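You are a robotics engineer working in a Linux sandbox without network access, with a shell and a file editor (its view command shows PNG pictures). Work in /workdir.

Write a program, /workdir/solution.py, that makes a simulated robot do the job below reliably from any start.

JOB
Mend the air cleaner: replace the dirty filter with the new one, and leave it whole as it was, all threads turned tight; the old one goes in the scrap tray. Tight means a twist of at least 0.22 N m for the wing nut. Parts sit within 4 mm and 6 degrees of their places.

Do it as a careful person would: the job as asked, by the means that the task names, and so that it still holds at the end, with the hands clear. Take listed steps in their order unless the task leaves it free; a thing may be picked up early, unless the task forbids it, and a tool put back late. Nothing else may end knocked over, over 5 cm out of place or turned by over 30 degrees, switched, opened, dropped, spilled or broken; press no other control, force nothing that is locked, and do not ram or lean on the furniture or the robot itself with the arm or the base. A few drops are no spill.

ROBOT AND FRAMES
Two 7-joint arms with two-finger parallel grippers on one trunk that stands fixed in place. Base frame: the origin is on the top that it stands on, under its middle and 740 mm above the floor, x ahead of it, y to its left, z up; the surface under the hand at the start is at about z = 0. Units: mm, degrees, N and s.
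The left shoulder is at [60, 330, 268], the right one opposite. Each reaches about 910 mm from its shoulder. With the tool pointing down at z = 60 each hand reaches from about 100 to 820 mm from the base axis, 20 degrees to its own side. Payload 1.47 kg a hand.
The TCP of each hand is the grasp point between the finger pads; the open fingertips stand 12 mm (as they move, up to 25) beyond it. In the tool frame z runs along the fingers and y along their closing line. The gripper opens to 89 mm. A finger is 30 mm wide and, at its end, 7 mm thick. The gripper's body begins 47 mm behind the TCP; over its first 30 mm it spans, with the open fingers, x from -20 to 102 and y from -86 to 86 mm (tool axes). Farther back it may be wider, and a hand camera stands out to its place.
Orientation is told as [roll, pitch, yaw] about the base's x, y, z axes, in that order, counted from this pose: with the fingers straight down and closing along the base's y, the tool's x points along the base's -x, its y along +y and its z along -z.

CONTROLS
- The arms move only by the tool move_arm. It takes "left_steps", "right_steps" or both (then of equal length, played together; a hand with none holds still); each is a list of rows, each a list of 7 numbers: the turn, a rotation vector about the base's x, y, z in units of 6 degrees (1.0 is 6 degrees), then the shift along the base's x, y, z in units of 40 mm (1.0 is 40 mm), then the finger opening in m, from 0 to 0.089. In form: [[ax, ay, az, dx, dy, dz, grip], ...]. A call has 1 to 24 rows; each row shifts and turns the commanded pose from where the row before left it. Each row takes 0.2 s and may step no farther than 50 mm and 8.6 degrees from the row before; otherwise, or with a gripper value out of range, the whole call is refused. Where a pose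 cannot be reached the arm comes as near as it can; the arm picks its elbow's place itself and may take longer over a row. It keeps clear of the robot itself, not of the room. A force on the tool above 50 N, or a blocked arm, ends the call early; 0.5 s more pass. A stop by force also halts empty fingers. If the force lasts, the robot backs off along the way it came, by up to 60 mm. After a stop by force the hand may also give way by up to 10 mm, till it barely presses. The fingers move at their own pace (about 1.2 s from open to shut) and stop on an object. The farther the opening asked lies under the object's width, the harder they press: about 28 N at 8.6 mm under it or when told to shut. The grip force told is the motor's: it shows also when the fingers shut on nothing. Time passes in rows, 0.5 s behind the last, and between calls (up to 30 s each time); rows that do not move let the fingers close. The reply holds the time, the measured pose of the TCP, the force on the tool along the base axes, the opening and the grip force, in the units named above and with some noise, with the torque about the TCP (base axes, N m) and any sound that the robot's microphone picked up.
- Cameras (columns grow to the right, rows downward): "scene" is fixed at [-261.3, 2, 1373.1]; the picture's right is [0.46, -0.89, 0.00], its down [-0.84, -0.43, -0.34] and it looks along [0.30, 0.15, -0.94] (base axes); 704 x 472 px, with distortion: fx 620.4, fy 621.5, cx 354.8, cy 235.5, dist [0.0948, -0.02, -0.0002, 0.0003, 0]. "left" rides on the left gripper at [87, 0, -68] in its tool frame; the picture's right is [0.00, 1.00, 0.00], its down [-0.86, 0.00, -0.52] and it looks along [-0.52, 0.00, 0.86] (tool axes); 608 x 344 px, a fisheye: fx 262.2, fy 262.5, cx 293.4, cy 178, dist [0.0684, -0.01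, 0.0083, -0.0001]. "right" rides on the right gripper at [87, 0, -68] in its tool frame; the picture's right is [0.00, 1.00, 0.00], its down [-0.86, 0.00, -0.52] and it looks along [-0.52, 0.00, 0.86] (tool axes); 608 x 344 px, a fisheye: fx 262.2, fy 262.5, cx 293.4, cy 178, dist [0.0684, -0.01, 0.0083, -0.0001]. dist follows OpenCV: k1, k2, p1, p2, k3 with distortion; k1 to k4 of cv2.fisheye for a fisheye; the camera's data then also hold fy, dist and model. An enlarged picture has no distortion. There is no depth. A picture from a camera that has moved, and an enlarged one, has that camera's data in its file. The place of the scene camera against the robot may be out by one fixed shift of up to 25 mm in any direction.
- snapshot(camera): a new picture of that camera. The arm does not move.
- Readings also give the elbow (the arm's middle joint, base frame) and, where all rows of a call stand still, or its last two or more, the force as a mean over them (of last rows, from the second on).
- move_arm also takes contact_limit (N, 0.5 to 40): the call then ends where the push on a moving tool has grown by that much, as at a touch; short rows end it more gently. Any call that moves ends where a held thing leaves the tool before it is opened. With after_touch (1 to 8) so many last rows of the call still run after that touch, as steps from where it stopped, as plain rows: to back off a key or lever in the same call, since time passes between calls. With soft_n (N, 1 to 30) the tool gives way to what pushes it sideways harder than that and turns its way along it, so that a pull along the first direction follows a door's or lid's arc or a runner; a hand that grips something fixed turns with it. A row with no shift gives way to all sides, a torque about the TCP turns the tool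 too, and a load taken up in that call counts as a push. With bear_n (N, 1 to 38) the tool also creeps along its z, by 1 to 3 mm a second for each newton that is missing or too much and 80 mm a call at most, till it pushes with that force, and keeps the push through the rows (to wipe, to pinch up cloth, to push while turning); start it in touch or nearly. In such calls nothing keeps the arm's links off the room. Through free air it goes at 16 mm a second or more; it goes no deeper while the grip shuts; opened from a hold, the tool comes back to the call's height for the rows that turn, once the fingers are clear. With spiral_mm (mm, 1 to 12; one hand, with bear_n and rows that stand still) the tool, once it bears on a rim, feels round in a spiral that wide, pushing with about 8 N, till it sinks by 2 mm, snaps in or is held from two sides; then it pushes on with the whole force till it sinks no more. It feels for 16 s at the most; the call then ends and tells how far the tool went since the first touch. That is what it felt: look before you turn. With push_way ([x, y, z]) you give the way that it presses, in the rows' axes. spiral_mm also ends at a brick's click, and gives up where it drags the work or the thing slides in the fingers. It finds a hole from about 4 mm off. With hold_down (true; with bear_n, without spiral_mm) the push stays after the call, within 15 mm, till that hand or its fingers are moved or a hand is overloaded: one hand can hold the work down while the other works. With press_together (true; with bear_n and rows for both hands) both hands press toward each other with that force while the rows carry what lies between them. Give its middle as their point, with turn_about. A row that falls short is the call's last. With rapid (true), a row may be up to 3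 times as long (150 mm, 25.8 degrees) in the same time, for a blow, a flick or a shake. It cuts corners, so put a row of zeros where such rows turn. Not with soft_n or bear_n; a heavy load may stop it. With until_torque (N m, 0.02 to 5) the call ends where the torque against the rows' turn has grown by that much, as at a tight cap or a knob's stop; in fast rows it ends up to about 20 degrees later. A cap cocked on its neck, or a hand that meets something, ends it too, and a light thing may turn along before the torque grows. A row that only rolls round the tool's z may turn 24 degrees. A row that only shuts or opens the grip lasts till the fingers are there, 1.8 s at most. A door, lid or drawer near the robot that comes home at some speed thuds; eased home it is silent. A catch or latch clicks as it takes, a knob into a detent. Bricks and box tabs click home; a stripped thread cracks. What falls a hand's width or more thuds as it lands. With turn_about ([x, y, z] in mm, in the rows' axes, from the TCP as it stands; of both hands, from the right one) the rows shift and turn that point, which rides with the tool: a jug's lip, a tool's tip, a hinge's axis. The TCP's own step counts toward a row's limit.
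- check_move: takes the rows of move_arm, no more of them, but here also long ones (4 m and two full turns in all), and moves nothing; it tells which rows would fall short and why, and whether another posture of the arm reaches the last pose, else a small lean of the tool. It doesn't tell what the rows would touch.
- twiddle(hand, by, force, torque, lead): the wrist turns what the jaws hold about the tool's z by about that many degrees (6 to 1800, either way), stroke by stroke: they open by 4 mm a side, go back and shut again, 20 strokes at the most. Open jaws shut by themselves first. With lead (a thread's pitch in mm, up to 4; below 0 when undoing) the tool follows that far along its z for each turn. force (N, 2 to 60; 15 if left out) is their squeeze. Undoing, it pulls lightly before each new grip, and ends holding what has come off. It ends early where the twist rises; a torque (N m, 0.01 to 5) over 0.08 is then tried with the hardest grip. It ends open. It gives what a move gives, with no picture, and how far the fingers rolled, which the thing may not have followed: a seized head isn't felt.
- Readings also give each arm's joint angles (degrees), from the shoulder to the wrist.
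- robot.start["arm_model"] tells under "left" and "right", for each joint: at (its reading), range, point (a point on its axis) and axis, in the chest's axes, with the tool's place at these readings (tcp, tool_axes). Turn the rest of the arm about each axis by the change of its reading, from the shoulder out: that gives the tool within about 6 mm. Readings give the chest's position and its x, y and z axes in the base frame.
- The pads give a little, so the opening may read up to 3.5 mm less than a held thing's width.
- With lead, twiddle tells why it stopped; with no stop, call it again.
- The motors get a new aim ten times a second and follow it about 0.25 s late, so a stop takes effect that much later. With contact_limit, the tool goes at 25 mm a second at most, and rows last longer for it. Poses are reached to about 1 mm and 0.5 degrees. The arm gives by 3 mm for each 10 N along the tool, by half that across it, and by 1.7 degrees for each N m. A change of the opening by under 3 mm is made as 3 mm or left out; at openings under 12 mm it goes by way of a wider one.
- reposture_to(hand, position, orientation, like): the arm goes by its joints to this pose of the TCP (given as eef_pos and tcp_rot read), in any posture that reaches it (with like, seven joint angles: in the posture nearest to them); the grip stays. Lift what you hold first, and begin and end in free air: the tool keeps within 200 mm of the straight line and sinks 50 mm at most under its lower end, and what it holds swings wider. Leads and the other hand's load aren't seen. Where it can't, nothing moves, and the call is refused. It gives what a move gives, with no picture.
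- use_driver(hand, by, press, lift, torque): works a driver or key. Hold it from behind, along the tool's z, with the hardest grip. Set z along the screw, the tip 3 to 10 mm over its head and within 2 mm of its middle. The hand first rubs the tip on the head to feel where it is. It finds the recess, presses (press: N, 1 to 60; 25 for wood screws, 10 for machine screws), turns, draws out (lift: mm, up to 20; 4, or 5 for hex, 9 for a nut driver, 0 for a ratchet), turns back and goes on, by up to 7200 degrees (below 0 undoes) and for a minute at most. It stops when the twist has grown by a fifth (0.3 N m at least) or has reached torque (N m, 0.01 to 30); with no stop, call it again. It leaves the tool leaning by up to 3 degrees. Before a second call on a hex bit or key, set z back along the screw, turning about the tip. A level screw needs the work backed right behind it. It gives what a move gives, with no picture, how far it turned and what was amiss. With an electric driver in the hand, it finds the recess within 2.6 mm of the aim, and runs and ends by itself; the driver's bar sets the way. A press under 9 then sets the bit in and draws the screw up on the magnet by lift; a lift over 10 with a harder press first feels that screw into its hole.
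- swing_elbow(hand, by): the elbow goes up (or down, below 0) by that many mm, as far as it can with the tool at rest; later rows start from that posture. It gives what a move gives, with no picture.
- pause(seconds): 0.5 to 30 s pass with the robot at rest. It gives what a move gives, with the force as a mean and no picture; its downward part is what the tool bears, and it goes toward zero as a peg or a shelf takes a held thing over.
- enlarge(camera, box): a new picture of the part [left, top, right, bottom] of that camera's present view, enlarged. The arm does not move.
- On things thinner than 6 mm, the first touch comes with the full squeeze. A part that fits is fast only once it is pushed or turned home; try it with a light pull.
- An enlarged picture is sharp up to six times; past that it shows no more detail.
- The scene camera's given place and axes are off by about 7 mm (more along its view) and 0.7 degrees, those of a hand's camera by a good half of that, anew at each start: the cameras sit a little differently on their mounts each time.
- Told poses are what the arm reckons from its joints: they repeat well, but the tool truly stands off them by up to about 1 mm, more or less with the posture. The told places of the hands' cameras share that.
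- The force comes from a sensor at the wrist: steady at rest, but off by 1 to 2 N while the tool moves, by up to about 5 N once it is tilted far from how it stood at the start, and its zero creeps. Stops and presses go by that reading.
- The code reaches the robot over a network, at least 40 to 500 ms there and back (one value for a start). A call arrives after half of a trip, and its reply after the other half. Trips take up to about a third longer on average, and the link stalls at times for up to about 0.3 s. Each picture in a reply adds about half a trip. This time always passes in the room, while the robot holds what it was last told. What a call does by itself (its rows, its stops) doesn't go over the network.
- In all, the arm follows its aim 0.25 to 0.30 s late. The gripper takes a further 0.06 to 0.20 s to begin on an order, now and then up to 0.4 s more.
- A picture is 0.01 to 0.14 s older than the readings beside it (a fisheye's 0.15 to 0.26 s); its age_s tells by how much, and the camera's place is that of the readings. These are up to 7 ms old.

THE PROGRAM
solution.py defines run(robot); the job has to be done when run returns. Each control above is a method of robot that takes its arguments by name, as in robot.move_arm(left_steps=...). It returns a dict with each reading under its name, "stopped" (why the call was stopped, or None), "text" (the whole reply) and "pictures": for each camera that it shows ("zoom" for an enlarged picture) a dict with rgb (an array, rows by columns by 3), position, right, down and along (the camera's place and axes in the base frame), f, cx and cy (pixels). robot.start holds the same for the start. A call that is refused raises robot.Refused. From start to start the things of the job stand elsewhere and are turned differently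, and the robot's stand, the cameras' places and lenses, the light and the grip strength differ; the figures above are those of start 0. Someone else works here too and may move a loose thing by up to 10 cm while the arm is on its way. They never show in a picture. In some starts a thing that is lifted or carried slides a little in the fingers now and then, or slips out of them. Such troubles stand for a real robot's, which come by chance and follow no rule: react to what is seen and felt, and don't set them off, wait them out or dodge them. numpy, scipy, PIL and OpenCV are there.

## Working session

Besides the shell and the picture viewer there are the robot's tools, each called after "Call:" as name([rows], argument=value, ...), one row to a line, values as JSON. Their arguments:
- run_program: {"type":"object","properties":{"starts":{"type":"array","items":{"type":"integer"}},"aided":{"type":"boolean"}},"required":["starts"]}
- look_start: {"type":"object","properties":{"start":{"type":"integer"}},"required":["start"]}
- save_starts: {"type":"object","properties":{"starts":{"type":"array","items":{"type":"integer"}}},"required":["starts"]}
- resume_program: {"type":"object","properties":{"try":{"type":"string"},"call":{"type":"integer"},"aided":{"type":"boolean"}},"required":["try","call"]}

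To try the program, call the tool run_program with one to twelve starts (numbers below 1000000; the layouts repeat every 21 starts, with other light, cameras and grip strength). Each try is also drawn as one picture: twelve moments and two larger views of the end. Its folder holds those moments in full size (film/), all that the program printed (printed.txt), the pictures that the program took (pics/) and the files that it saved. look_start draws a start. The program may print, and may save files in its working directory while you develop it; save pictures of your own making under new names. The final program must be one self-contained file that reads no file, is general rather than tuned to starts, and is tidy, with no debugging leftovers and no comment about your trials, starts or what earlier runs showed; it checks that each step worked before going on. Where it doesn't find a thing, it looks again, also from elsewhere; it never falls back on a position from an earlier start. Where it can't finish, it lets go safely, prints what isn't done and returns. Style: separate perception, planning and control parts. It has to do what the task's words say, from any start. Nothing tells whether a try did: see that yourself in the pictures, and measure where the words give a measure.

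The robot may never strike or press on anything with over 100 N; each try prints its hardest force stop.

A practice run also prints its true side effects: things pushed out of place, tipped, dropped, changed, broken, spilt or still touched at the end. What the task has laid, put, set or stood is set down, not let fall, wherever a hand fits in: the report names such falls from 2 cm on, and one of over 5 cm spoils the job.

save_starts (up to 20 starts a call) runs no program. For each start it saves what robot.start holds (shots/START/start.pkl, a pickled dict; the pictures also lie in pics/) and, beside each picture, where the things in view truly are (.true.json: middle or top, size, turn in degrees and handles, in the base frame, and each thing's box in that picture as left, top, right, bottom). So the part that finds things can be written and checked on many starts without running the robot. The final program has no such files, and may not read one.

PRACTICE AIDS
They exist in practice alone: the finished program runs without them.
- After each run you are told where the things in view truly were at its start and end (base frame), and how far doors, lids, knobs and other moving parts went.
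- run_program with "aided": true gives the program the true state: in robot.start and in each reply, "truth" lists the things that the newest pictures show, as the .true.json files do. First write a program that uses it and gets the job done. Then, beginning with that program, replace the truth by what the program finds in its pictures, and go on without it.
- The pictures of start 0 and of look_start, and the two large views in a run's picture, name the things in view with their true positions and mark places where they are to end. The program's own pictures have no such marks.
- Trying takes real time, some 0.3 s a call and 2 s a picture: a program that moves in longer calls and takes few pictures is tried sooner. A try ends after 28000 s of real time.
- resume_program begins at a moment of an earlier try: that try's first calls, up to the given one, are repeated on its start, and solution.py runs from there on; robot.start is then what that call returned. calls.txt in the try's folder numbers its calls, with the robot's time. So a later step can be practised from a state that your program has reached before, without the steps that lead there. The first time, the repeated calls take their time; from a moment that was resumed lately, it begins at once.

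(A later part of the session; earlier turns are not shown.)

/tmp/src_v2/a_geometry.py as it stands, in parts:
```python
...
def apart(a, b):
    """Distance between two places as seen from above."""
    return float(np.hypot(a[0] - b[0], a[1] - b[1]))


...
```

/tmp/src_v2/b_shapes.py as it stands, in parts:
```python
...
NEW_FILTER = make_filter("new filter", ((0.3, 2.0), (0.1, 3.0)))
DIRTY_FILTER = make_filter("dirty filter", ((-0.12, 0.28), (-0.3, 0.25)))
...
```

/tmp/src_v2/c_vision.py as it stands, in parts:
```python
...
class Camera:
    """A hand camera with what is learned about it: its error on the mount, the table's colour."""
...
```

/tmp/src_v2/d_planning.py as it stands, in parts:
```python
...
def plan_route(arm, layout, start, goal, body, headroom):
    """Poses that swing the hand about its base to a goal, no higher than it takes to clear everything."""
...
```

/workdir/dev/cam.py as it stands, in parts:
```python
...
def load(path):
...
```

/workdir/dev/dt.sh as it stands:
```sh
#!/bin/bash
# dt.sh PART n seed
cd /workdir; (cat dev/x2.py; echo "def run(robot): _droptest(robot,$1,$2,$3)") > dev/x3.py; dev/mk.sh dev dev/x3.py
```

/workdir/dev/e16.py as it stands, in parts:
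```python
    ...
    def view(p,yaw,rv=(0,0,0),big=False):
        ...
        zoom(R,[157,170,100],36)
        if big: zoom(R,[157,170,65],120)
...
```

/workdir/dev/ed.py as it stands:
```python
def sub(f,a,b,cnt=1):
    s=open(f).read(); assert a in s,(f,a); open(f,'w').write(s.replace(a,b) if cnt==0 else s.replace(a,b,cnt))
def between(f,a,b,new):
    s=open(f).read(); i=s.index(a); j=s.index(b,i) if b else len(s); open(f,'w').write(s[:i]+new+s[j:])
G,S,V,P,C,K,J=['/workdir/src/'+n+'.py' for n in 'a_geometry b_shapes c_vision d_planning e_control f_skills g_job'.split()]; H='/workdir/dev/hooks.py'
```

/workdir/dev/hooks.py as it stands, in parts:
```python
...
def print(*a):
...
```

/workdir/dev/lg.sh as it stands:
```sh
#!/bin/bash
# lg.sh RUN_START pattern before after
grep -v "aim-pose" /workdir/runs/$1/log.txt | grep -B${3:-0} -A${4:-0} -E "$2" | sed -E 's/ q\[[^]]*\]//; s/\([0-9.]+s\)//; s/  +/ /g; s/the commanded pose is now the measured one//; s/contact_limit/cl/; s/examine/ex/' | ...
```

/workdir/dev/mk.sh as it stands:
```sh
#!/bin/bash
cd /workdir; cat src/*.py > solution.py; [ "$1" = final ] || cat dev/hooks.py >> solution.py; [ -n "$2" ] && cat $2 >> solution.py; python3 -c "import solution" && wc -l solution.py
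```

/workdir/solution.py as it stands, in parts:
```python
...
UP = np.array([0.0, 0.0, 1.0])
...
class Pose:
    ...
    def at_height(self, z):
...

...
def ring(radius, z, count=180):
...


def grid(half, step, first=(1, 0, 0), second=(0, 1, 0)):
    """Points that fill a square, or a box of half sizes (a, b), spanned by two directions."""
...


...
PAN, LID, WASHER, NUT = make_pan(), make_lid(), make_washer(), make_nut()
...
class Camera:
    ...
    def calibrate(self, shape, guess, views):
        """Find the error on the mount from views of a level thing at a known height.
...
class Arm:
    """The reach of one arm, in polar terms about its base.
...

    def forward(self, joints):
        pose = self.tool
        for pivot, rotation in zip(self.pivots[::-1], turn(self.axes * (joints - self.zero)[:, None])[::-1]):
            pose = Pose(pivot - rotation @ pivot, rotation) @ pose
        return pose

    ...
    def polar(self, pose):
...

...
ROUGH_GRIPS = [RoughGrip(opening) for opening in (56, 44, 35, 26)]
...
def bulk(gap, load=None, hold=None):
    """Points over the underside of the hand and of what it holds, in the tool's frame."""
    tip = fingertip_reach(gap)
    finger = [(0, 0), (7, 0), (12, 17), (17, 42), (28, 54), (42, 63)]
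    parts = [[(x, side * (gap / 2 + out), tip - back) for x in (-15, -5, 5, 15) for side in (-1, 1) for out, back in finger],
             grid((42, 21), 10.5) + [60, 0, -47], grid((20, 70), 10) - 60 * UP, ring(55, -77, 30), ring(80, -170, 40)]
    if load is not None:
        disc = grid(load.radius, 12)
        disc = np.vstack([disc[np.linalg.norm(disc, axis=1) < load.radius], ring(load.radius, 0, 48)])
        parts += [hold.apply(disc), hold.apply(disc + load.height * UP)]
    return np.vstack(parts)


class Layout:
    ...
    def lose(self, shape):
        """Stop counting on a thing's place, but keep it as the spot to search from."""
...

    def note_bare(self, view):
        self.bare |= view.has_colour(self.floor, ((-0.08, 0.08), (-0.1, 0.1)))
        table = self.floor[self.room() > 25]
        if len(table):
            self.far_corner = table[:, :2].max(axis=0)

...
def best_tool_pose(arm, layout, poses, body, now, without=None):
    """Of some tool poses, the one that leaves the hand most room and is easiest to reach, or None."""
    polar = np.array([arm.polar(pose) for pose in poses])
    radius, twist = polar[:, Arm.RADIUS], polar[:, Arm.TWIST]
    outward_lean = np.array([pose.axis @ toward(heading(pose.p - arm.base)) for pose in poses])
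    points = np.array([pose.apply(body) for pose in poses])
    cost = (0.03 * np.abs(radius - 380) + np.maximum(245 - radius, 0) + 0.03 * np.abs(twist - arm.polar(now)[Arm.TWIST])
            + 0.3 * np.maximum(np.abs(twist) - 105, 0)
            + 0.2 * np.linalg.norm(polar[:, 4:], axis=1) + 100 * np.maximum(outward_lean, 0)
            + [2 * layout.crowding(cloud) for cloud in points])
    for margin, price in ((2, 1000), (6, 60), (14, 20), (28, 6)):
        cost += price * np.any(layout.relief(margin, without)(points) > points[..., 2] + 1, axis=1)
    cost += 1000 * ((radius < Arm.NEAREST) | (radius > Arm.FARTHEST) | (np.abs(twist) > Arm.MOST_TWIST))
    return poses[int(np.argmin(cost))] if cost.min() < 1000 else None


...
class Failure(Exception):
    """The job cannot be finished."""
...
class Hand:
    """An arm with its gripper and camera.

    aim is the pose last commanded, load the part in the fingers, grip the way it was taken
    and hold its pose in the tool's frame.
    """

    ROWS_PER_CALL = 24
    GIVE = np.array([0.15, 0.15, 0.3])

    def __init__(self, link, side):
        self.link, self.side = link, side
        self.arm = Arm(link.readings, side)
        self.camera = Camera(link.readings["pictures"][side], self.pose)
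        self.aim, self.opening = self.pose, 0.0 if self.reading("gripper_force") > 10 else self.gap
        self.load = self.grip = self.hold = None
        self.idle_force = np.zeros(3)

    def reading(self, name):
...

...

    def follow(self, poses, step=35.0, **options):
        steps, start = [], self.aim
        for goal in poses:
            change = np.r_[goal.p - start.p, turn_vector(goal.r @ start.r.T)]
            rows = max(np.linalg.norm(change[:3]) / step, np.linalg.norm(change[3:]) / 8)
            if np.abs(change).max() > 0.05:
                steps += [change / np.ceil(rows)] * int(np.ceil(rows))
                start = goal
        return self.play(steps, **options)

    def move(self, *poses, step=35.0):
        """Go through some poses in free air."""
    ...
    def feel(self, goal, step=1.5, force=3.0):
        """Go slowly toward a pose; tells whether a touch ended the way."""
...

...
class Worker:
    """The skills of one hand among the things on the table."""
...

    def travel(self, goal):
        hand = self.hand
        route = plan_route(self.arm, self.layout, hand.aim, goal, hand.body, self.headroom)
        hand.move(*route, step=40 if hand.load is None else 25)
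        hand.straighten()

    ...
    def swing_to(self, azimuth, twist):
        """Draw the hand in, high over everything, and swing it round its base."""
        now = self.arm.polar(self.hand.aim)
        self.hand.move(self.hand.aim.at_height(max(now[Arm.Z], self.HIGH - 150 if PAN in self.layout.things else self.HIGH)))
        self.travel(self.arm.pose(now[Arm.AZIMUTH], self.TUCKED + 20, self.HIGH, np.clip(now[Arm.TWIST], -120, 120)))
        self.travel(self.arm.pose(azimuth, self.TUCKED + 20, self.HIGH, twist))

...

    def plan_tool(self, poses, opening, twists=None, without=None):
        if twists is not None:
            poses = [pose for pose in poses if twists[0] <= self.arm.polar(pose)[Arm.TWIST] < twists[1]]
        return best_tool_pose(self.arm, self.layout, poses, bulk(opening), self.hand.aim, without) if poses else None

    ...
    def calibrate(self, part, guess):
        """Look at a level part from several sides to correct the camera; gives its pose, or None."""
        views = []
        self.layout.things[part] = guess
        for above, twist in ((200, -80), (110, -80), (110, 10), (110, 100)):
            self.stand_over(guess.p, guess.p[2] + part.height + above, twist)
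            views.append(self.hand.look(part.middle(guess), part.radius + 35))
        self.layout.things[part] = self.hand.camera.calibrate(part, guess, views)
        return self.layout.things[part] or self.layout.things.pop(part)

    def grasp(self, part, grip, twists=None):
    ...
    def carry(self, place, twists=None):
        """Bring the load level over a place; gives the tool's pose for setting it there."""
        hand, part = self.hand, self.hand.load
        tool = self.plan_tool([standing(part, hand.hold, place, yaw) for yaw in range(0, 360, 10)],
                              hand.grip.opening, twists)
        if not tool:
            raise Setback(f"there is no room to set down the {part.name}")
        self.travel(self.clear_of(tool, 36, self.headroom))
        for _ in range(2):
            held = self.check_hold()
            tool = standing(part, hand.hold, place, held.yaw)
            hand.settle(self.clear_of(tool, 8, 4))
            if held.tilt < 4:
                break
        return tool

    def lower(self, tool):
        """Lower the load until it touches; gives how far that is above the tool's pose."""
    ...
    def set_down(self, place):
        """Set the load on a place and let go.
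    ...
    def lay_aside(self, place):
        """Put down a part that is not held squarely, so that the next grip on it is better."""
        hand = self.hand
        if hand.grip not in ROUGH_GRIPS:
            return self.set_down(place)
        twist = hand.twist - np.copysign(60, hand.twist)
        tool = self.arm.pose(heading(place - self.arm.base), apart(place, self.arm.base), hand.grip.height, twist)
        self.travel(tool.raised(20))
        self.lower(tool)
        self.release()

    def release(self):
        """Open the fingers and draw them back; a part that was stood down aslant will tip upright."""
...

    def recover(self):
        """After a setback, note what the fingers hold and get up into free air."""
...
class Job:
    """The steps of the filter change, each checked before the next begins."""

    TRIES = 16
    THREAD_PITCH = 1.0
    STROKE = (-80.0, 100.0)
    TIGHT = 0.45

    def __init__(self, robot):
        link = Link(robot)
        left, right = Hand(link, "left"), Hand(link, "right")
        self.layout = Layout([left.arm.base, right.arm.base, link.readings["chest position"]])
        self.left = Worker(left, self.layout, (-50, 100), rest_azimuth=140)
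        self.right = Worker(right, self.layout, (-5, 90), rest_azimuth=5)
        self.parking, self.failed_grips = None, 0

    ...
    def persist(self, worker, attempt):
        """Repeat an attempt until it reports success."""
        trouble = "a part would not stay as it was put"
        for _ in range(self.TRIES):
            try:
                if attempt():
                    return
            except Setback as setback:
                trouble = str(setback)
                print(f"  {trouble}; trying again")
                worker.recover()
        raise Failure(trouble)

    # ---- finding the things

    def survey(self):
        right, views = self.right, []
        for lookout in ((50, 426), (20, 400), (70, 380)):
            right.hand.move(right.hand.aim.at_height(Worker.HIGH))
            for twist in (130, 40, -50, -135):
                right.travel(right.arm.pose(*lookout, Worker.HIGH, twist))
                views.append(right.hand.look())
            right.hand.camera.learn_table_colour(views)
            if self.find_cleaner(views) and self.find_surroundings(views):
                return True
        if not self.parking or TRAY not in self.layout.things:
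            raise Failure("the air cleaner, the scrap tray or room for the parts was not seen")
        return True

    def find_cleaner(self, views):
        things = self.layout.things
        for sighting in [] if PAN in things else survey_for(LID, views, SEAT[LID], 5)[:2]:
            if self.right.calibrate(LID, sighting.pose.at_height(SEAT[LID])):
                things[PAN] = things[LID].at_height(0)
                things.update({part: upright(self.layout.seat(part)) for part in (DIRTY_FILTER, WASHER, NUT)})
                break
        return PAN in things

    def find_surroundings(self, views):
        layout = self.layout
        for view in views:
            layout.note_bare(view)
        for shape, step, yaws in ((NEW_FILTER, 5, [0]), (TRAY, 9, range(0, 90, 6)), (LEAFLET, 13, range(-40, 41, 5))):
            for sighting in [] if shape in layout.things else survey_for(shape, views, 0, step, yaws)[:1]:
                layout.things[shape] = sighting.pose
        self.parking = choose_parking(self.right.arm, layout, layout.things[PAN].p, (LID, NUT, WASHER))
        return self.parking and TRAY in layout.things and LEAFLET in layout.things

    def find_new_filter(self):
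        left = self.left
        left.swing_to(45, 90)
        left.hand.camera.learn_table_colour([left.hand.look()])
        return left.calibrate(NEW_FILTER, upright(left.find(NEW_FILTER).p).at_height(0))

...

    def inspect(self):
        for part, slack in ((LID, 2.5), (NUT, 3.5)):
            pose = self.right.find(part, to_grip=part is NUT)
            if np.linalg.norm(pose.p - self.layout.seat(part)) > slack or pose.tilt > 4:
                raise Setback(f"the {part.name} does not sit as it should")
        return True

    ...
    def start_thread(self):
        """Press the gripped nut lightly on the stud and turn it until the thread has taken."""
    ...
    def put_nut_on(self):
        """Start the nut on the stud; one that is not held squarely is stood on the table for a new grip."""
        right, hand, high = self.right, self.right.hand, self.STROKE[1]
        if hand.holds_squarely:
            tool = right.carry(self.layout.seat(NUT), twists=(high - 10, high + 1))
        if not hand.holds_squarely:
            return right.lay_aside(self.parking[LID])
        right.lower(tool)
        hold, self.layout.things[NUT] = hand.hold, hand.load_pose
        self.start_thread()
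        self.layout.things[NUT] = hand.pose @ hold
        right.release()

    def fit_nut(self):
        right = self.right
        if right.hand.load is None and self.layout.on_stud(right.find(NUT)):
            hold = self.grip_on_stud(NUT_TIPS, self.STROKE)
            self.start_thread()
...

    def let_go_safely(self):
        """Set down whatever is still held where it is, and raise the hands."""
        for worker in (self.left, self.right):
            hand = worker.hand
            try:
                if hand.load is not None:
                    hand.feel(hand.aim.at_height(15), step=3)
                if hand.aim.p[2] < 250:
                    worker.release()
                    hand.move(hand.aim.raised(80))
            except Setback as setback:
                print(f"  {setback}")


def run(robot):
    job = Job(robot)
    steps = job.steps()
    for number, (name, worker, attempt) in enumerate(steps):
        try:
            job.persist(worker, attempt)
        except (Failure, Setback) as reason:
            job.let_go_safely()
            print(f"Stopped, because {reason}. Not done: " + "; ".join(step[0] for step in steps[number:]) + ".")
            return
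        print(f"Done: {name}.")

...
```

```bash
cd /workdir; ls shots | head -30; python3 -c "
import json,glob
f=sorted(glob.glob('shots/0/**/*.true.json',recursive=True)); print(f)
d=json.load(open([x for x in f if 'scene' in x][0]))
for t in (d['things'] if isinstance(d,dict) else d): print(t)
"; ls runs/033_start25; cat runs/033_start25/printed.txt | head
```

```text
0
1
10
11
12
13
14
15
16
17
18
19
2
20
21
22
3
4
42
5
6
7
8
9
['shots/0/pics/000_left.true.json', 'shots/0/pics/000_right.true.json', 'shots/0/pics/000_scene.true.json']
{'name': 'new filter', 'centre': [114.0, 497.0, 25.0], 'size': [138.0, 138.0, 50.0], 'yaw': -4.0, 'tilt': 0, 'foot_top_z': [0.0, 50.0], 'box': [201, 173, 217, 224]}
{'name': 'air cleaner lid', 'centre': [157.0, 170.0, 71.0], 'size': [199.0, 199.0, 31.0], 'yaw': -90.0, 'tilt': 0, 'foot_top_z': [55.0, 86.0], 'box': [332, 195, 410, 265]}
{'name': 'sealing washer', 'centre': [157.0, 170.0, 91.0], 'size': [26.0, 26.0, 9.0], 'yaw': -90.0, 'tilt': 0, 'foot_top_z': [86.0, 95.0], 'box': [360, 225, 372, 239]}
{'name': 'wing nut', 'centre': [157.0, 170.0, 107.0], 'size': [46.0, 14.0, 24.0], 'yaw': -90.0, 'tilt': 0, 'foot_top_z': [95.0, 119.0], 'box': [356, 223, 376, 235]}
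{'name': 'cleaner scrap', 'top': [217.0, -110.0, 4.0], 'size': [204.0, 204.0], 'yaw': -90.0}
{'name': 'air cleaner leaflet', 'centre': [510.0, 110.0, 133.0], 'size': [420.0, 193.0, 265.0], 'yaw': -88.0, 'tilt': 0, 'foot_top_z': [0.0, 265.0], 'box': [358, 15, 576, 201]}
{'name': 'scrap tray', 'centre': [217.0, -110.0, 20.0], 'size': [210.0, 210.0, 40.0], 'yaw': -90.0, 'tilt': 0, 'foot_top_z': [0.0, 40.0], 'box': [438, 215, 551, 336]}
calls.txt
film
film.png
log.txt
pics
printed.txt
solution.py
```

View /workdir/start0/pics/000_scene.png

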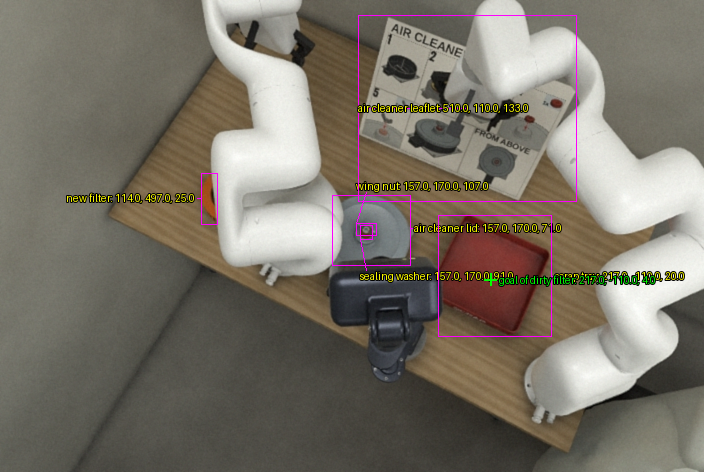

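```bash
cd /workdir; ls runs/003_start0/pics runs/004_start0/pics | head -60; cat dev/e1.py | head -40; cat dev/m.py
```

```text
runs/003_start0/pics:
000_left.json
000_left.png
000_right.json
000_right.png
000_scene.json
000_scene.png
003_right.json
003_right.png
004_zoom.json
004_zoom.png
009_zoom.json
009_zoom.png
012_zoom.json
012_zoom.png
015_zoom.json
015_zoom.png

runs/004_start0/pics:
000_left.json
000_left.png
000_right.json
000_right.png
000_scene.json
000_scene.png
009_right.json
009_right.png
011_zoom.json
011_zoom.png
014_zoom.json
014_zoom.png
017_zoom.json
017_zoom.png
019_zoom.json
019_zoom.png
020_scene.json
020_scene.png
def run(robot):
    W=World(robot); R=W.R; L=W.L
    r=R.go([300,-50,380],[0,0,0]); print(r['text']); print(r.keys(), r['pictures'].keys())
    r=R.go([250,100,300],[0,-30,0])
    r=robot.snapshot(camera='right'); print(r['text']); print(r.keys())
    r=robot.enlarge(camera='right',box=[120,60,500,300]); print(r['text']); print({k:v for k,v in r['pictures']['zoom'].items() if k!='rgb'}, r['pictures']['zoom']['rgb'].shape)
    r=R.go([250,-50,300],[0,0,0])
    r=R.go([200,50,300],[0,0,90])
    r=R.go([157,170,200],[0,0,90])
    r=robot.enlarge(camera='right',box=[150,80,450,250])
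    r=R.go([157,170,140],[0,0,90])
    r=robot.enlarge(camera='right',box=[230,160,360,290])
    r=R.go([157,60,140],[0,0,90])
    r=R.go([157,40,100],[40,0,90])
    r=R.go([157,40,100],[0,-30,90])
    r=robot.enlarge(camera='right',box=[150,80,450,250])
    print(robot.check_move(left_steps=[[0,0,0,-146/40,-269/40,-300/40,0.08]])['text'])
import sys,glob,cv2,numpy as np,os
# montage: m.py run pattern-or-numbers... 
run=sys.argv[1]
d=sorted(glob.glob(f'/workdir/runs/{run}*'))[-1] if not os.path.isdir(run) else run
fs=sorted(glob.glob(d+'/pics/*.png'),key=lambda f:int(os.path.basename(f).split('_')[0]))
args=sys.argv[2:]; W=400; cols=3
for a in list(args):
    if a.startswith('w='): W=int(a[2:]); args.remove(a)
    if a.startswith('c='): cols=int(a[2:]); args.remove(a)
sel=[]
for a in args:
    if a.isdigit(): sel+=[f for f in fs if int(os.path.basename(f).split('_')[0])==int(a)]
    elif '-' in a and a.replace('-','').isdigit():
        lo,hi=map(int,a.split('-')); sel+=[f for f in fs if lo<=int(os.path.basename(f).split('_')[0])<=hi]
    else: sel+=[f for f in fs if a in f]
if not args: sel=[f for f in fs if '000_' not in f]
ims=[]
for f in sel:
    im=cv2.imread(f); h,w=im.shape[:2]; im=cv2.resize(im,(W,int(h*W/w)),interpolation=cv2.INTER_AREA)
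    cv2.putText(im,os.path.basename(f)[:-4],(4,16),0,.55,(0,255,255),1); ims.append(im)
rows=[]
for i in range(0,len(ims),cols):
    r=ims[i:i+cols]; H=max(x.shape[0] for x in r)
    r=[np.pad(x,((0,H-x.shape[0]),(0,0),(0,0))) for x in r]+[np.zeros((H,W,3),np.uint8)]*(cols-len(r)); rows.append(np.hstack(r))
cv2.imwrite('/workdir/dev/v.png',np.vstack(rows)); print(d,len(ims))
```

View /workdir/runs/003_start0/pics/004_zoom.png

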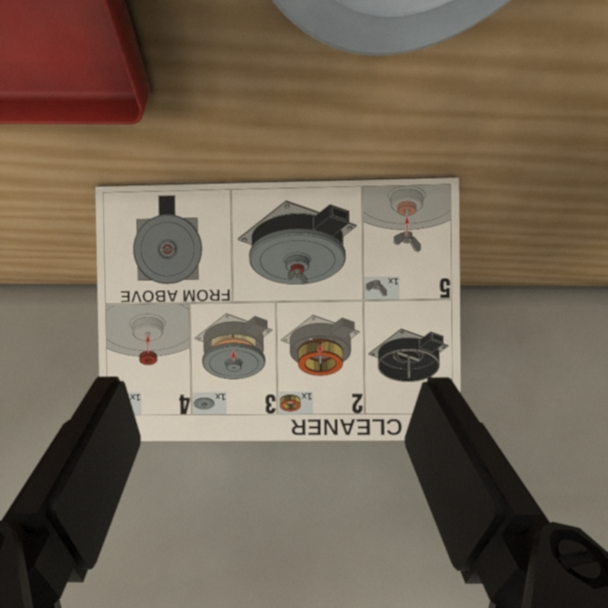

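```bash
cd /workdir; awk 'length>120 {print FILENAME":"FNR": "length}' src/*.py; python3 - <<'E'
import pickle,glob
for f in sorted(glob.glob('/workdir/shots/*/start.pkl')):
    d=pickle.load(open(f,'rb')); print(f.split('/')[-2],d['left_finger_gap'],d['right_finger_gap'],d['left_eef_pos'],d['right_eef_pos'],d['chest position'])
E
python3 - <<'E'
import ast,re,glob
src=''.join(open(f).read() for f in sorted(glob.glob('/workdir/src/*.py')))
t=ast.parse(src)
names=set()
for n in ast.walk(t):
    if isinstance(n,(ast.FunctionDef,ast.ClassDef)): names.add(n.name)
    elif isinstance(n,ast.Name) and isinstance(n.ctx,ast.Store): names.add(n.id)
    elif isinstance(n,ast.Attribute) and isinstance(n.ctx,ast.Store): names.add(n.attr)
    elif isinstance(n,ast.arg): names.add(n.arg)
for n in sorted(names):
    if len(re.findall(r'\b'+n+r'\b',src))<2: print('once',n)
# unused locals / args
for f in ast.walk(t):
    if isinstance(f,ast.FunctionDef):
        st={n.id for n in ast.walk(f) if isinstance(n,ast.Name) and isinstance(n.ctx,ast.Store)}|{a.arg for a in f.args.args}
        ld={n.id for n in ast.walk(f) if isinstance(n,ast.Name) and isinstance(n.ctx,ast.Load)}
        u=st-ld-{'_','self'}
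        if u: print('unused',f.name,u)
E
```

```text
src/d_planning.py:112: 125
src/f_skills.py:41: 125
0 88.7 88.7 [303.7, 439.2, 384.1] [385.7, 69.9, 328.0] [-0.1, 0.0, 267.8]
1 88.9 88.9 [421.3, 485.7, 357.1] [390.6, 27.6, 402.7] [0.1, 0.1, 268.0]
10 88.8 88.8 [336.3, 459.7, 369.8] [462.2, 25.2, 331.9] [0.2, 0.0, 267.9]
11 88.7 88.7 [355.1, 525.4, 365.9] [388.2, 51.5, 315.0] [0.2, -0.2, 268.1]
12 88.7 88.7 [363.0, 527.9, 322.2] [386.1, 64.2, 317.3] [-0.0, 0.1, 267.9]
13 88.8 88.8 [414.5, 516.5, 312.5] [460.9, 40.1, 341.3] [0.0, 0.1, 267.9]
14 88.8 88.8 [343.8, 396.3, 344.8] [388.4, 51.8, 356.4] [-0.0, 0.1, 268.1]
15 88.8 88.8 [344.9, 521.4, 332.8] [387.2, 58.5, 314.7] [-0.2, 0.2, 268.0]
16 88.8 88.8 [401.5, 499.5, 341.8] [316.4, 51.7, 402.0] [-0.2, 0.0, 268.1]
17 88.9 88.9 [153.2, 608.6, 380.9] [390.5, 28.5, 333.4] [-0.0, -0.1, 268.1]
18 88.9 88.9 [405.4, 471.4, 378.5] [318.8, 33.6, 377.8] [0.1, 0.0, 268.1]
19 88.8 88.8 [388.9, 498.8, 318.7] [388.2, 51.8, 345.7] [-0.1, 0.1, 268.1]
2 88.7 88.7 [440.2, 461.0, 349.1] [462.5, 6.9, 349.3] [-0.1, -0.1, 268.0]
20 89.0 89.0 [311.0, 389.9, 384.5] [319.1, 28.0, 368.1] [0.0, 0.2, 268.0]
21 88.8 88.8 [398.8, 460.0, 376.5] [462.5, 11.1, 329.6] [-0.1, -0.0, 267.9]
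22 88.8 88.8 [410.7, 430.7, 375.5] [387.9, 49.1, 302.5] [0.1, 0.1, 268.0]
3 88.7 88.7 [386.8, 510.9, 346.5] [462.7, 14.3, 366.6] [-0.1, 0.1, 268.0]
4 88.8 88.8 [376.3, 518.6, 314.4] [387.5, 55.1, 314.8] [-0.0, -0.1, 268.0]
42 88.7 88.7 [416.8, 454.9, 303.3] [462.8, 0.2, 366.6] [0.0, -0.0, 268.2]
5 88.8 88.8 [410.6, 492.2, 334.2] [388.9, 43.8, 301.1] [-0.0, 0.0, 267.9]
6 88.8 88.8 [346.7, 363.8, 355.2] [319.0, 31.3, 399.6] [-0.1, 0.2, 267.9]
7 88.8 88.8 [411.0, 489.0, 313.6] [391.3, 1.5, 384.2] [0.0, -0.1, 268.0]
8 88.8 88.8 [315.3, 445.5, 391.3] [317.6, 38.9, 383.7] [-0.1, -0.0, 268.0]
9 88.8 88.8 [430.2, 458.8, 357.0] [462.4, 20.0, 321.8] [0.1, 0.0, 268.0]
once __matmul__
once run
```

```bash
cd /workdir; cp -r src /tmp/src_v3; python3 - <<'E'
exec(open('dev/ed.py').read())
# --- planning
sub(P,'''    parts = [[(x, side * (gap / 2 + out), tip - back) for x in (-15, -5, 5, 15) for side in (-1, 1) for out, back in finger],
             grid((42, 21), 10.5) + [60, 0, -47], grid((20, 70), 10) - 60 * UP, ring(55, -77, 30), ring(80, -170, 40)]
''','''    fingers = [(x, side * (gap / 2 + out), tip - back)
               for x in (-15, -5, 5, 15) for side in (-1, 1) for out, back in finger]
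    camera, palm = grid((42, 21), 10.5) + [60, 0, -47], grid((20, 70), 10) - 60 * UP
    parts = [fingers, camera, palm, ring(55, -77, 30), ring(80, -170, 40)]
''')
sub(P,'''    def note_bare(self, view):
''','''    def note_bare(self, view):
        """Mark the floor points that have the table's colour in a view."""
''')
sub(P,'''    def forward(self, joints):
''','''    def forward(self, joints):
        """The tool's pose at some joint angles."""
''')
sub(P,'''    cost = (0.03 * np.abs(radius - 380) + np.maximum(245 - radius, 0) + 0.03 * np.abs(twist - arm.polar(now)[Arm.TWIST])
            + 0.3 * np.maximum(np.abs(twist) - 105, 0)
''','''    cost = (0.03 * np.abs(radius - 380) + np.maximum(245 - radius, 0)
            + 0.03 * np.abs(twist - arm.polar(now)[Arm.TWIST]) + 0.3 * np.maximum(np.abs(twist) - 105, 0)
''')
# --- control
sub(C,'''    ROWS_PER_CALL = 24
    GIVE = np.array([0.15, 0.15, 0.3])
''','''    ROWS_PER_CALL, WIDEST = 24, 89.0
    GIVE = np.array([0.15, 0.15, 0.3])  # mm that the arm yields for each N
''')
sub(C,'''        self.aim, self.opening = self.pose, 0.0 if self.reading("gripper_force") > 10 else self.gap
''','''        self.aim, self.opening = self.pose, min(self.gap, self.WIDEST)
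''')
sub(C,'''    def follow(self, poses, step=35.0, **options):
''','''    def follow(self, poses, step=35.0, **options):
        """Go through some poses in rows of at most step mm; tells whether the robot ended them early."""
''')
# --- skills
sub(K,'''        self.hand.move(self.hand.aim.at_height(max(now[Arm.Z], self.HIGH - 150 if PAN in self.layout.things else self.HIGH)))
''','''        clear = self.HIGH - 150 if PAN in self.layout.things else self.HIGH
        self.hand.move(self.hand.aim.at_height(max(now[Arm.Z], clear)))
''')
sub(K,'''    def travel(self, goal):
''','''    def travel(self, goal):
        """Go to a pose by a route that passes over everything."""
''')
sub(K,'''    def plan_tool(self, poses, opening, twists=None, without=None):
''','''    def plan_tool(self, poses, opening, twists=None, without=None):
        """The best of some tool poses, within a range of twists if one is given; None if none will do."""
''')
sub(K,'''        self.layout.things[part] = self.hand.camera.calibrate(part, guess, views)
        return self.layout.things[part] or self.layout.things.pop(part)
''','''        pose = self.hand.camera.calibrate(part, guess, views)
        if pose is None:
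            self.layout.lose(part)
        else:
            self.layout.things[part] = pose
        return pose
''')
sub(K,'''        if hand.grip not in ROUGH_GRIPS:
            return self.set_down(place)
''','''        if hand.grip not in ROUGH_GRIPS:
            self.set_down(place)
            return
''')
sub(K,'''        if not tool:
''','''        if tool is None:
''')
# --- job
between(J,'''        trouble = "a part would not stay as it was put"
''','''    # ---- finding the things''','''        trouble = None
        for _ in range(self.TRIES):
            try:
                if trouble:
                    worker.recover()
                trouble = None
                if attempt():
                    return
            except Setback as setback:
                trouble = str(setback)
                print(f"  {trouble}; trying again")
        raise Failure(trouble or "a part would not stay as it was put")

''')
sub(J,'''    THREAD_PITCH = 1.0
    STROKE = (-80.0, 100.0)
    TIGHT = 0.45
''','''    THREAD_PITCH = 1.0
    STROKE = (-80.0, 100.0)  # twists of the hand between which the nut is turned
    TIGHT = 0.45             # N m, well above the 0.22 that the nut must take
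''')
sub(J,'''    def survey(self):
''','''    def survey(self):
        """Look round from high up, and from further places as long as something is missing."""
''')
sub(J,'''    def find_cleaner(self, views):
''','''    def find_cleaner(self, views):
        """The lid tells where the whole cleaner stands, and serves to correct the camera."""
''')
sub(J,'''    def find_surroundings(self, views):
''','''    def find_surroundings(self, views):
        """Note the other things and the bare table, and choose where the parts are to wait."""
''')
sub(J,'''    def find_new_filter(self):
''','''    def find_new_filter(self):
        """Find the new filter with the left camera, and correct that camera on it."""
''')
sub(J,'''    def inspect(self):
''','''    def inspect(self):
        """Lid and nut lie level at their heights only if everything under them is in place."""
''')
sub(J,'''        if not hand.holds_squarely:
            return right.lay_aside(self.parking[LID])
        right.lower(tool)
        hold, self.layout.things[NUT] = hand.hold, hand.load_pose
        self.start_thread()
        self.layout.things[NUT] = hand.pose @ hold
        right.release()

    def fit_nut(self):
''','''        if not hand.holds_squarely:
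            right.lay_aside(self.parking[LID])
            return
        right.lower(tool)
        hold, self.layout.things[NUT] = hand.hold, hand.load_pose
        self.start_thread()
        self.layout.things[NUT] = hand.pose @ hold
        right.release()

    def fit_nut(self):
        """Take the nut one stage on, from the table to the stud or from there to tight; tells if it is tight."""
''')
between(J,'''    def let_go_safely(self):''',None,'''    def let_go_safely(self):
        """Set down whatever is still held where it is, and raise the hands."""
        for worker in (self.left, self.right):
            hand = worker.hand
            with suppress(Setback):
                if hand.load is not None:
                    hand.feel(hand.aim.at_height(15), step=3)
            with suppress(Setback):
                if hand.opening == 0:
                    worker.release()
                hand.move(hand.aim.at_height(max(hand.aim.p[2], Worker.SEARCH_HEIGHT)), step=15)


def run(robot):
    job = Job(robot)
    steps = job.steps()
    for number, (name, worker, attempt) in enumerate(steps):
        try:
            job.persist(worker, attempt)
        except Exception as reason:  # whatever ends the job, the hands must let go safely
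            job.let_go_safely()
            print(f"Stopped: {reason}. Not done: " + "; ".join(step[0] for step in steps[number:]) + ".")
            return
        print(f"Done: {name}.")
''')
s=open(V).read().rstrip('\n')+'\n\n\n'; open(V,'w').write(s)
E
dev/mk.sh final; awk 'length>120 {print FNR": "length}' solution.py; grep -n -B3 '^# =====' solution.py | head -70
```

```text
1601 solution.py
15-from scipy.optimize import least_squares
16-from scipy.spatial.transform import Rotation
17-
18:# ======================================================================================
19-# Geometry
20:# ======================================================================================
--
106-    return Pose(place, turn(yaw * UP) @ FINGERS_DOWN)
107-
108-
109:# ======================================================================================
110-# Perception: what the things look like
111:# ======================================================================================
--
254-SEAT = {NEW_FILTER: 15.0, DIRTY_FILTER: 15.0, LID: 55.2, WASHER: 86.0, NUT: 94.9}
255-
256-
257:# ======================================================================================
258-# Perception: pictures and model fitting
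259:# ======================================================================================
--
603-    return best_first(sighting for sighting in sightings if sighting.quality > LIKELY)
604-
605-
606:# ======================================================================================
607-# Planning
608:# ======================================================================================
--
863-    return places
864-
865-
866:# ======================================================================================
867-# Control: one hand
868:# ======================================================================================
--
1048-        return View(picture, self.camera, self.pose, self.gap)
1049-
1050-
1051:# ======================================================================================
1052-# Control: finding, taking and setting down
1053:# ======================================================================================
--
1308-            hand.straighten(slack=15)
1309-
1310-
1311:# ======================================================================================
1312-# Control: the job
1313:# ======================================================================================
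```

```bash
cd /workdir; dev/dt.sh LID 4 3; cat dev/ds.sh dev/js.sh
```

```text
1699 solution.py
#!/bin/bash
# ds.sh RUN : summary of a drop test
cd /workdir; for d in runs/$1_*; do s=$(basename $d); echo "== $s"; dev/lg.sh $s "DROP|LANDED|RECOVERED|trying again|Stopped" 0 0 120 | grep -v '^--' | grep -v -E "injected|DROP|RECOVERED" | sed 's/; trying again//' | uniq -c | sed -E 's/^ +1 //; s/^ +//' | tr '\n' ';' | sed 's/LANDED/\nL/g; s/\.0//g'; echo; done
#!/bin/bash
# js.sh RUN : summary of normal jobs
cd /workdir; for d in runs/$1_*; do echo "$(basename $d): $(grep -c '^Done' $d/log.txt) steps; $(grep -E 'trying again|takes|Stopped|out of reach' $d/log.txt | sed -E 's/; trying again//; s/^ +//; s/^#([0-9]+).*out of reach.*/reach#\1/' | uniq -c | sed -E 's/^ +1 //; s/^ +//' | tr '\n' ';')"; done
```

Call:
run_program(starts=[12,1,3,5,7,9,14,17], aided=true)

```text
start 12: the program ran to its end; ended at 1011 s after 549 calls; force stops 0; side effects: none; picture: runs/034_start12/film.png
truly, at the start (base frame, mm): new filter middle [228.0, 408.0, 25.0], turned 133.0 degrees; air cleaner lid middle [157.0, 170.0, 71.0], turned -90.0 degrees; sealing washer middle [157.0, 170.0, 91.0], turned -90.0 degrees; wing nut middle [157.0, 170.0, 107.0], turned -90.0 degrees; cleaner scrap top [217.0, -110.0, 4.0], turned -90.0 degrees; air cleaner leaflet middle [517.0, 91.0, 133.0], turned -88.0 degrees; scrap tray middle [217.0, -110.0, 20.0], turned -90.0 degrees
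truly, at the end (base frame, mm): new filter middle [228.0, 408.0, 25.0], turned 133.0 degrees; air cleaner lid middle [450.0, -272.0, 16.0], turned 42.0 degrees; sealing washer middle [329.0, 62.0, 5.0], turned -3.0 degrees; wing nut middle [311.0, 168.0, 12.0], turned -70.0 degrees; dirty filter middle [157.0, 170.0, 40.0], turned -90.0 degrees; cleaner scrap top [217.0, -124.0, 4.0], turned -90.0 degrees; scrap tray middle [217.0, -124.0, 20.0], turned -90.0 degrees; air cleaner leaflet middle [521.0, 94.0, 133.0], turned -87.0 degrees
drops 8

start 1: the program ran to its end; ended at 894 s after 532 calls; force stops 0; side effects: none; picture: runs/034_start1/film.png
truly, at the start (base frame, mm): new filter middle [212.0, 502.0, 25.0], turned -59.0 degrees; air cleaner lid middle [157.0, 170.0, 71.0], turned -90.0 degrees; sealing washer middle [157.0, 170.0, 91.0], turned -90.0 degrees; wing nut middle [157.0, 170.0, 107.0], turned -90.0 degrees; cleaner scrap top [217.0, -110.0, 4.0], turned -90.0 degrees; air cleaner leaflet middle [462.0, 106.0, 133.0], turned -94.0 degrees
truly, at the end (base frame, mm): new filter middle [212.0, 502.0, 25.0], turned -59.0 degrees; air cleaner lid middle [461.0, -260.0, 16.0], turned -152.0 degrees; sealing washer middle [300.0, 70.0, 5.0], turned -113.0 degrees; wing nut middle [299.0, 170.0, 12.0], turned 69.0 degrees; dirty filter middle [157.0, 170.0, 40.0], turned -90.0 degrees; cleaner scrap top [215.0, -110.0, 4.0], turned -90.0 degrees; scrap tray middle [215.0, -110.0, 20.0], turned -90.0 degrees; air cleaner leaflet middle [462.0, 106.0, 133.0], turned -94.0 degrees
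drops 8

start 3: the program ran to its end; ended at 921 s after 535 calls; force stops 0; side effects: none; picture: runs/034_start3/film.png
truly, at the start (base frame, mm): new filter middle [237.0, 457.0, 25.0], turned 104.0 degrees; air cleaner lid middle [157.0, 170.0, 71.0], turned -90.0 degrees; sealing washer middle [157.0, 170.0, 91.0], turned -90.0 degrees; wing nut middle [157.0, 170.0, 107.0], turned -90.0 degrees; cleaner scrap top [217.0, -110.0, 4.0], turned -90.0 degrees; air cleaner leaflet middle [464.0, 213.0, 133.0], turned -95.0 degrees
truly, at the end (base frame, mm): new filter middle [237.0, 457.0, 25.0], turned 104.0 degrees; air cleaner lid middle [480.0, -159.0, 16.0], turned -50.0 degrees; sealing washer middle [301.0, 179.0, 5.0], turned -105.0 degrees; wing nut middle [350.0, -289.0, 12.0], turned 20.0 degrees; dirty filter middle [157.0, 170.0, 40.0], turned -90.0 degrees; cleaner scrap top [216.0, -110.0, 4.0], turned -90.0 degrees; scrap tray middle [216.0, -110.0, 20.0], turned -90.0 degrees; air cleaner leaflet middle [468.0, 218.0, 133.0], turned -95.0 degrees
drops 8

start 5: the program ran to its end; ended at 920 s after 551 calls; force stops 0; side effects: none; picture: runs/034_start5/film.png
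truly, at the start (base frame, mm): new filter middle [247.0, 454.0, 25.0], turned 68.0 degrees; air cleaner lid middle [157.0, 170.0, 71.0], turned -90.0 degrees; sealing washer middle [157.0, 170.0, 91.0], turned -90.0 degrees; wing nut middle [157.0, 170.0, 107.0], turned -90.0 degrees; cleaner scrap top [217.0, -110.0, 4.0], turned -90.0 degrees; air cleaner leaflet middle [462.0, 49.0, 133.0], turned -83.0 degrees; scrap tray middle [217.0, -110.0, 20.0], turned -90.0 degrees
truly, at the end (base frame, mm): new filter middle [247.0, 454.0, 25.0], turned 68.0 degrees; air cleaner lid middle [390.0, -299.0, 16.0], turned -104.0 degrees; sealing washer middle [300.0, 61.0, 5.0], turned -126.0 degrees; wing nut middle [570.0, -320.0, 12.0], turned 9.0 degrees; dirty filter middle [157.0, 170.0, 40.0], turned -90.0 degrees; cleaner scrap top [217.0, -111.0, 4.0], turned -90.0 degrees; scrap tray middle [217.0, -111.0, 20.0], turned -90.0 degrees; air cleaner leaflet middle [465.0, 52.0, 133.0], turned -82.0 degrees
drops 7

start 7: the program ran to its end; ended at 897 s after 525 calls; force stops 0; side effects: none; picture: runs/034_start7/film.png
truly, at the start (base frame, mm): new filter middle [172.0, 553.0, 25.0], turned -50.0 degrees; air cleaner lid middle [157.0, 170.0, 71.0], turned -90.0 degrees; sealing washer middle [157.0, 170.0, 91.0], turned -90.0 degrees; wing nut middle [157.0, 170.0, 107.0], turned -90.0 degrees; cleaner scrap top [217.0, -110.0, 4.0], turned -90.0 degrees; air cleaner leaflet middle [505.0, 228.0, 133.0], turned -88.0 degrees; scrap tray middle [217.0, -110.0, 20.0], turned -90.0 degrees
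truly, at the end (base frame, mm): new filter middle [172.0, 553.0, 25.0], turned -50.0 degrees; air cleaner lid middle [481.0, -140.0, 16.0], turned -69.0 degrees; sealing washer middle [286.0, 75.0, 5.0], turned -130.0 degrees; wing nut middle [300.0, 171.0, 12.0], turned 99.0 degrees; dirty filter middle [158.0, 170.0, 40.0], turned -91.0 degrees; cleaner scrap top [216.0, -116.0, 4.0], turned -91.0 degrees; scrap tray middle [216.0, -116.0, 20.0], turned -91.0 degrees; air cleaner leaflet middle [526.0, 239.0, 133.0], turned -82.0 degrees
drops 8

start 9: the program ran to its end; ended at 1026 s after 536 calls; force stops 0; side effects: none; picture: runs/034_start9/film.png
truly, at the start (base frame, mm): new filter middle [286.0, 376.0, 25.0], turned -78.0 degrees; air cleaner lid middle [157.0, 170.0, 71.0], turned -90.0 degrees; sealing washer middle [157.0, 170.0, 91.0], turned -90.0 degrees; wing nut middle [157.0, 170.0, 107.0], turned -90.0 degrees; cleaner scrap top [217.0, -110.0, 4.0], turned -90.0 degrees; air cleaner leaflet middle [509.0, 134.0, 133.0], turned -96.0 degrees; scrap tray middle [217.0, -110.0, 20.0], turned -90.0 degrees
truly, at the end (base frame, mm): new filter middle [286.0, 376.0, 25.0], turned -78.0 degrees; air cleaner lid middle [479.0, -230.0, 16.0], turned -4.0 degrees; sealing washer middle [299.0, 60.0, 5.0], turned -120.0 degrees; wing nut middle [310.0, 170.0, 12.0], turned -81.0 degrees; dirty filter middle [158.0, 170.0, 40.0], turned -90.0 degrees; cleaner scrap top [218.0, -113.0, 4.0], turned -90.0 degrees; scrap tray middle [218.0, -113.0, 20.0], turned -90.0 degrees; air cleaner leaflet middle [509.0, 134.0, 133.0], turned -96.0 degrees
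drops 8

start 14: the program ran to its end; ended at 1072 s after 529 calls; force stops 0; side effects: none; picture: runs/034_start14/film.png
truly, at the start (base frame, mm): new filter middle [202.0, 429.0, 25.0], turned 6.0 degrees; air cleaner lid middle [157.0, 170.0, 71.0], turned -90.0 degrees; sealing washer middle [157.0, 170.0, 91.0], turned -90.0 degrees; wing nut middle [157.0, 170.0, 107.0], turned -90.0 degrees; cleaner scrap top [217.0, -110.0, 4.0], turned -90.0 degrees; air cleaner leaflet middle [457.0, 212.0, 133.0], turned -94.0 degrees; scrap tray middle [217.0, -110.0, 20.0], turned -90.0 degrees
truly, at the end (base frame, mm): new filter middle [202.0, 429.0, 25.0], turned 6.0 degrees; air cleaner lid middle [445.0, -151.0, 16.0], turned -67.0 degrees; sealing washer middle [439.0, -327.0, 5.0], turned -173.0 degrees; wing nut middle [350.0, -289.0, 12.0], turned 19.0 degrees; dirty filter middle [157.0, 170.0, 40.0], turned -90.0 degrees; cleaner scrap top [216.0, -110.0, 4.0], turned -90.0 degrees; scrap tray middle [216.0, -110.0, 20.0], turned -90.0 degrees; air cleaner leaflet middle [457.0, 212.0, 133.0], turned -94.0 degrees
drops 8

start 17: the program ran to its end; ended at 897 s after 527 calls; force stops 0; side effects: none; picture: runs/034_start17/film.png
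truly, at the start (base frame, mm): new filter middle [237.0, 494.0, 25.0], turned -151.0 degrees; air cleaner lid middle [157.0, 170.0, 71.0], turned -90.0 degrees; sealing washer middle [157.0, 170.0, 91.0], turned -90.0 degrees; wing nut middle [157.0, 170.0, 107.0], turned -90.0 degrees; cleaner scrap top [217.0, -110.0, 4.0], turned -90.0 degrees; air cleaner leaflet middle [462.0, 61.0, 133.0], turned -89.0 degrees; scrap tray middle [217.0, -110.0, 20.0], turned -90.0 degrees
truly, at the end (base frame, mm): new filter middle [237.0, 494.0, 25.0], turned -151.0 degrees; air cleaner lid middle [410.0, -290.0, 16.0], turned -73.0 degrees; sealing washer middle [302.0, 60.0, 5.0], turned -145.0 degrees; wing nut middle [301.0, 171.0, 12.0], turned 70.0 degrees; dirty filter middle [157.0, 170.0, 40.0], turned -90.0 degrees; cleaner scrap top [214.0, -110.0, 4.0], turned -89.0 degrees; scrap tray middle [214.0, -110.0, 20.0], turned -89.0 degrees; air cleaner leaflet middle [462.0, 61.0, 133.0], turned -89.0 degrees
drops 8
```

```bash
cd /workdir; dev/ds.sh 034; grep -c RECOVERED runs/034*/log.txt
```

```text
== 034_start1

L ([432, -247, 16], 0, -161, [0, 31]);
L ([239, -112, 39], 12, -127, [-4, 83]);
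L ([268, -149, 54], 6, -128, [28, 80]);
L ([219, -49, 45], 15, -97, [1, 89]);
L ([218, -67, 42], 13, -101, [0, 84]);
L ([215, -90, 39], 12, -88, [3, 75]);
L ([296, -177, 51], 7, -109, [20, 81]);
L ([216, -109, 20], 0, -104, [4, 35]);
== 034_start12

L ([227, 75, 55], 25, -73, [-9, 120]);
L ([366, -202, 38], 13, -35, [-4, 81]);
L ([263, 78, 49], 20, 27, [-10, 109]);
L ([400, -224, 36], 12, 23, [-8, 81]);
L ([387, -212, 37], 12, 32, [-8, 82]);
L ([361, -189, 40], 14, 48, [-8, 87]);
L ([343, -122, 49], 20, 74, [-8, 106]);
L ([356, -172, 41], 15, 64, [-4, 86]);
== 034_start14

L ([218, -37, 48], 17, -107, [-3, 98]);
L ([270, -108, 44], 14, -108, [-2, 90]);the lid left the fingers;
L ([340, -137, 45], 17, -110, [-4, 94]);
L ([228, -110, 38], 11, -84, [2, 74]);
L ([248, -112, 40], 12, -105, [-1, 82]);
L ([261, -111, 42], 13, -68, [-3, 87]);
L ([348, -138, 43], 16, -75, [-10, 95]);
L ([445, -151, 16], 0, -67, [0, 31]);
== 034_start17

L ([246, -162, 55], 6, -126, [26, 84]);
L ([216, -44, 46], 16, -75, [-2, 94]);
L ([213, -40, 47], 16, -66, [-4, 98]);
L ([213, -121, 38], 11, -78, [1, 75]);
L ([295, -239, 41], 15, -112, [-10, 93]);
L ([212, -90, 39], 11, -47, [-4, 82]);
L ([269, -237, 43], 16, -68, [-3, 88]);
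L ([212, -45, 46], 16, -17, [-3, 95]);
== 034_start3

L ([211, 77, 70], 8, -96, [35, 105]);
L ([156, 170, 71], 0, -20, [55, 86]);
L ([291, -50, 51], 6, -47, [25, 78]);
L ([350, -82, 43], 16, -57, [-8, 94]);
L ([210, 100, 69], 25, -57, [10, 128]);
L ([327, -73, 49], 20, -16, [-11, 108]);
L ([232, 22, 65], 13, -21, [22, 108]);
L ([370, -97, 42], 16, -35, [-10, 95]);
== 034_start5
the lid left the fingers;
L ([281, -120, 56], 0, -107, [40, 71]);
L ([330, -241, 39], 14, -134, [-6, 84]);
L ([342, -245, 37], 13, -130, [-4, 79]);
L ([303, -170, 50], 7, -111, [21, 80]);
L ([322, -228, 42], 16, -136, [-8, 92]);
L ([208, 98, 69], 25, -52, [10, 127]);
L ([268, -111, 43], 14, -68, [-3, 90]);the lid left the fingers;
== 034_start7
the washer left the fingers;
L ([300, 6, 44], 17, -111, [-2, 91]);
L ([414, -154, 36], 12, -134, [-9, 81]);
L ([275, 95, 49], 20, -94, [-13, 111]);
L ([157, 170, 71], 0, -76, [55, 86]);
L ([325, 64, 39], 13, -92, [-8, 86]);
L ([303, 92, 48], 19, -99, [-9, 105]);
L ([364, -44, 39], 14, -104, [-9, 87]);
L ([272, 91, 49], 20, -29, [-3, 102]);
== 034_start9

L ([358, -175, 40], 14, -122, [-6, 85]);
L ([157, 170, 71], 0, -71, [55, 86]);
L ([447, -216, 16], 0, -138, [0, 31]);
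L ([250, -111, 41], 12, -98, [1, 80]);
L ([218, -62, 43], 14, -67, [-3, 88]);
L ([349, -172, 42], 16, -81, [-9, 92]);
L ([189, 88, 69], 25, -12, [-5, 142]);
L ([270, -132, 56], 0, 25, [40, 71]);
runs/034_start1/log.txt:8
runs/034_start12/log.txt:8
runs/034_start14/log.txt:8
runs/034_start17/log.txt:8
runs/034_start3/log.txt:8
runs/034_start5/log.txt:8
runs/034_start7/log.txt:8
runs/034_start9/log.txt:8
```

```bash
cd /workdir; cat > dev/x5.py <<'E'


# ---- give-up test
_run0=run
def run(robot):
    k=int(robot.start['pictures']['scene']['rgb'].sum())
    x=robot.start['right_eef_pos'][1]
    mode=min({0:69.9,1:27.6,2:6.9,3:14.3,4:55.1,5:43.8}.items(),key=lambda kv:abs(kv[1]-x))[0]
    _b.print('mode',mode)
    ch=Worker.check_hold; lift=Worker.lift; th=Job.thread_holds; cal=Camera.calibrate; tr=Worker.travel
    def boom(): raise KeyError('injected')
    if mode==0: Camera.calibrate=lambda *a: boom()
    if mode==1: Job.thread_holds=lambda s: boom()
    if mode in (2,3,4,5):
        part={2:NUT,3:LID,4:DIRTY_FILTER,5:NEW_FILTER}[mode]
        def travel(self,goal):
            hand=self.hand
            if hand.load is part and apart(goal.p,hand.aim.p)>100:
                poses=plan_route(self.arm,self.layout,hand.aim,goal,hand.body,self.headroom)
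                hand.move(*poses[:max(int(.5*len(poses)),1)],step=25); boom()
            tr(self,goal)
        Worker.travel=travel
    _run0(robot)
E
dev/mk.sh dev dev/x5.py
```

```text
1675 solution.py
```

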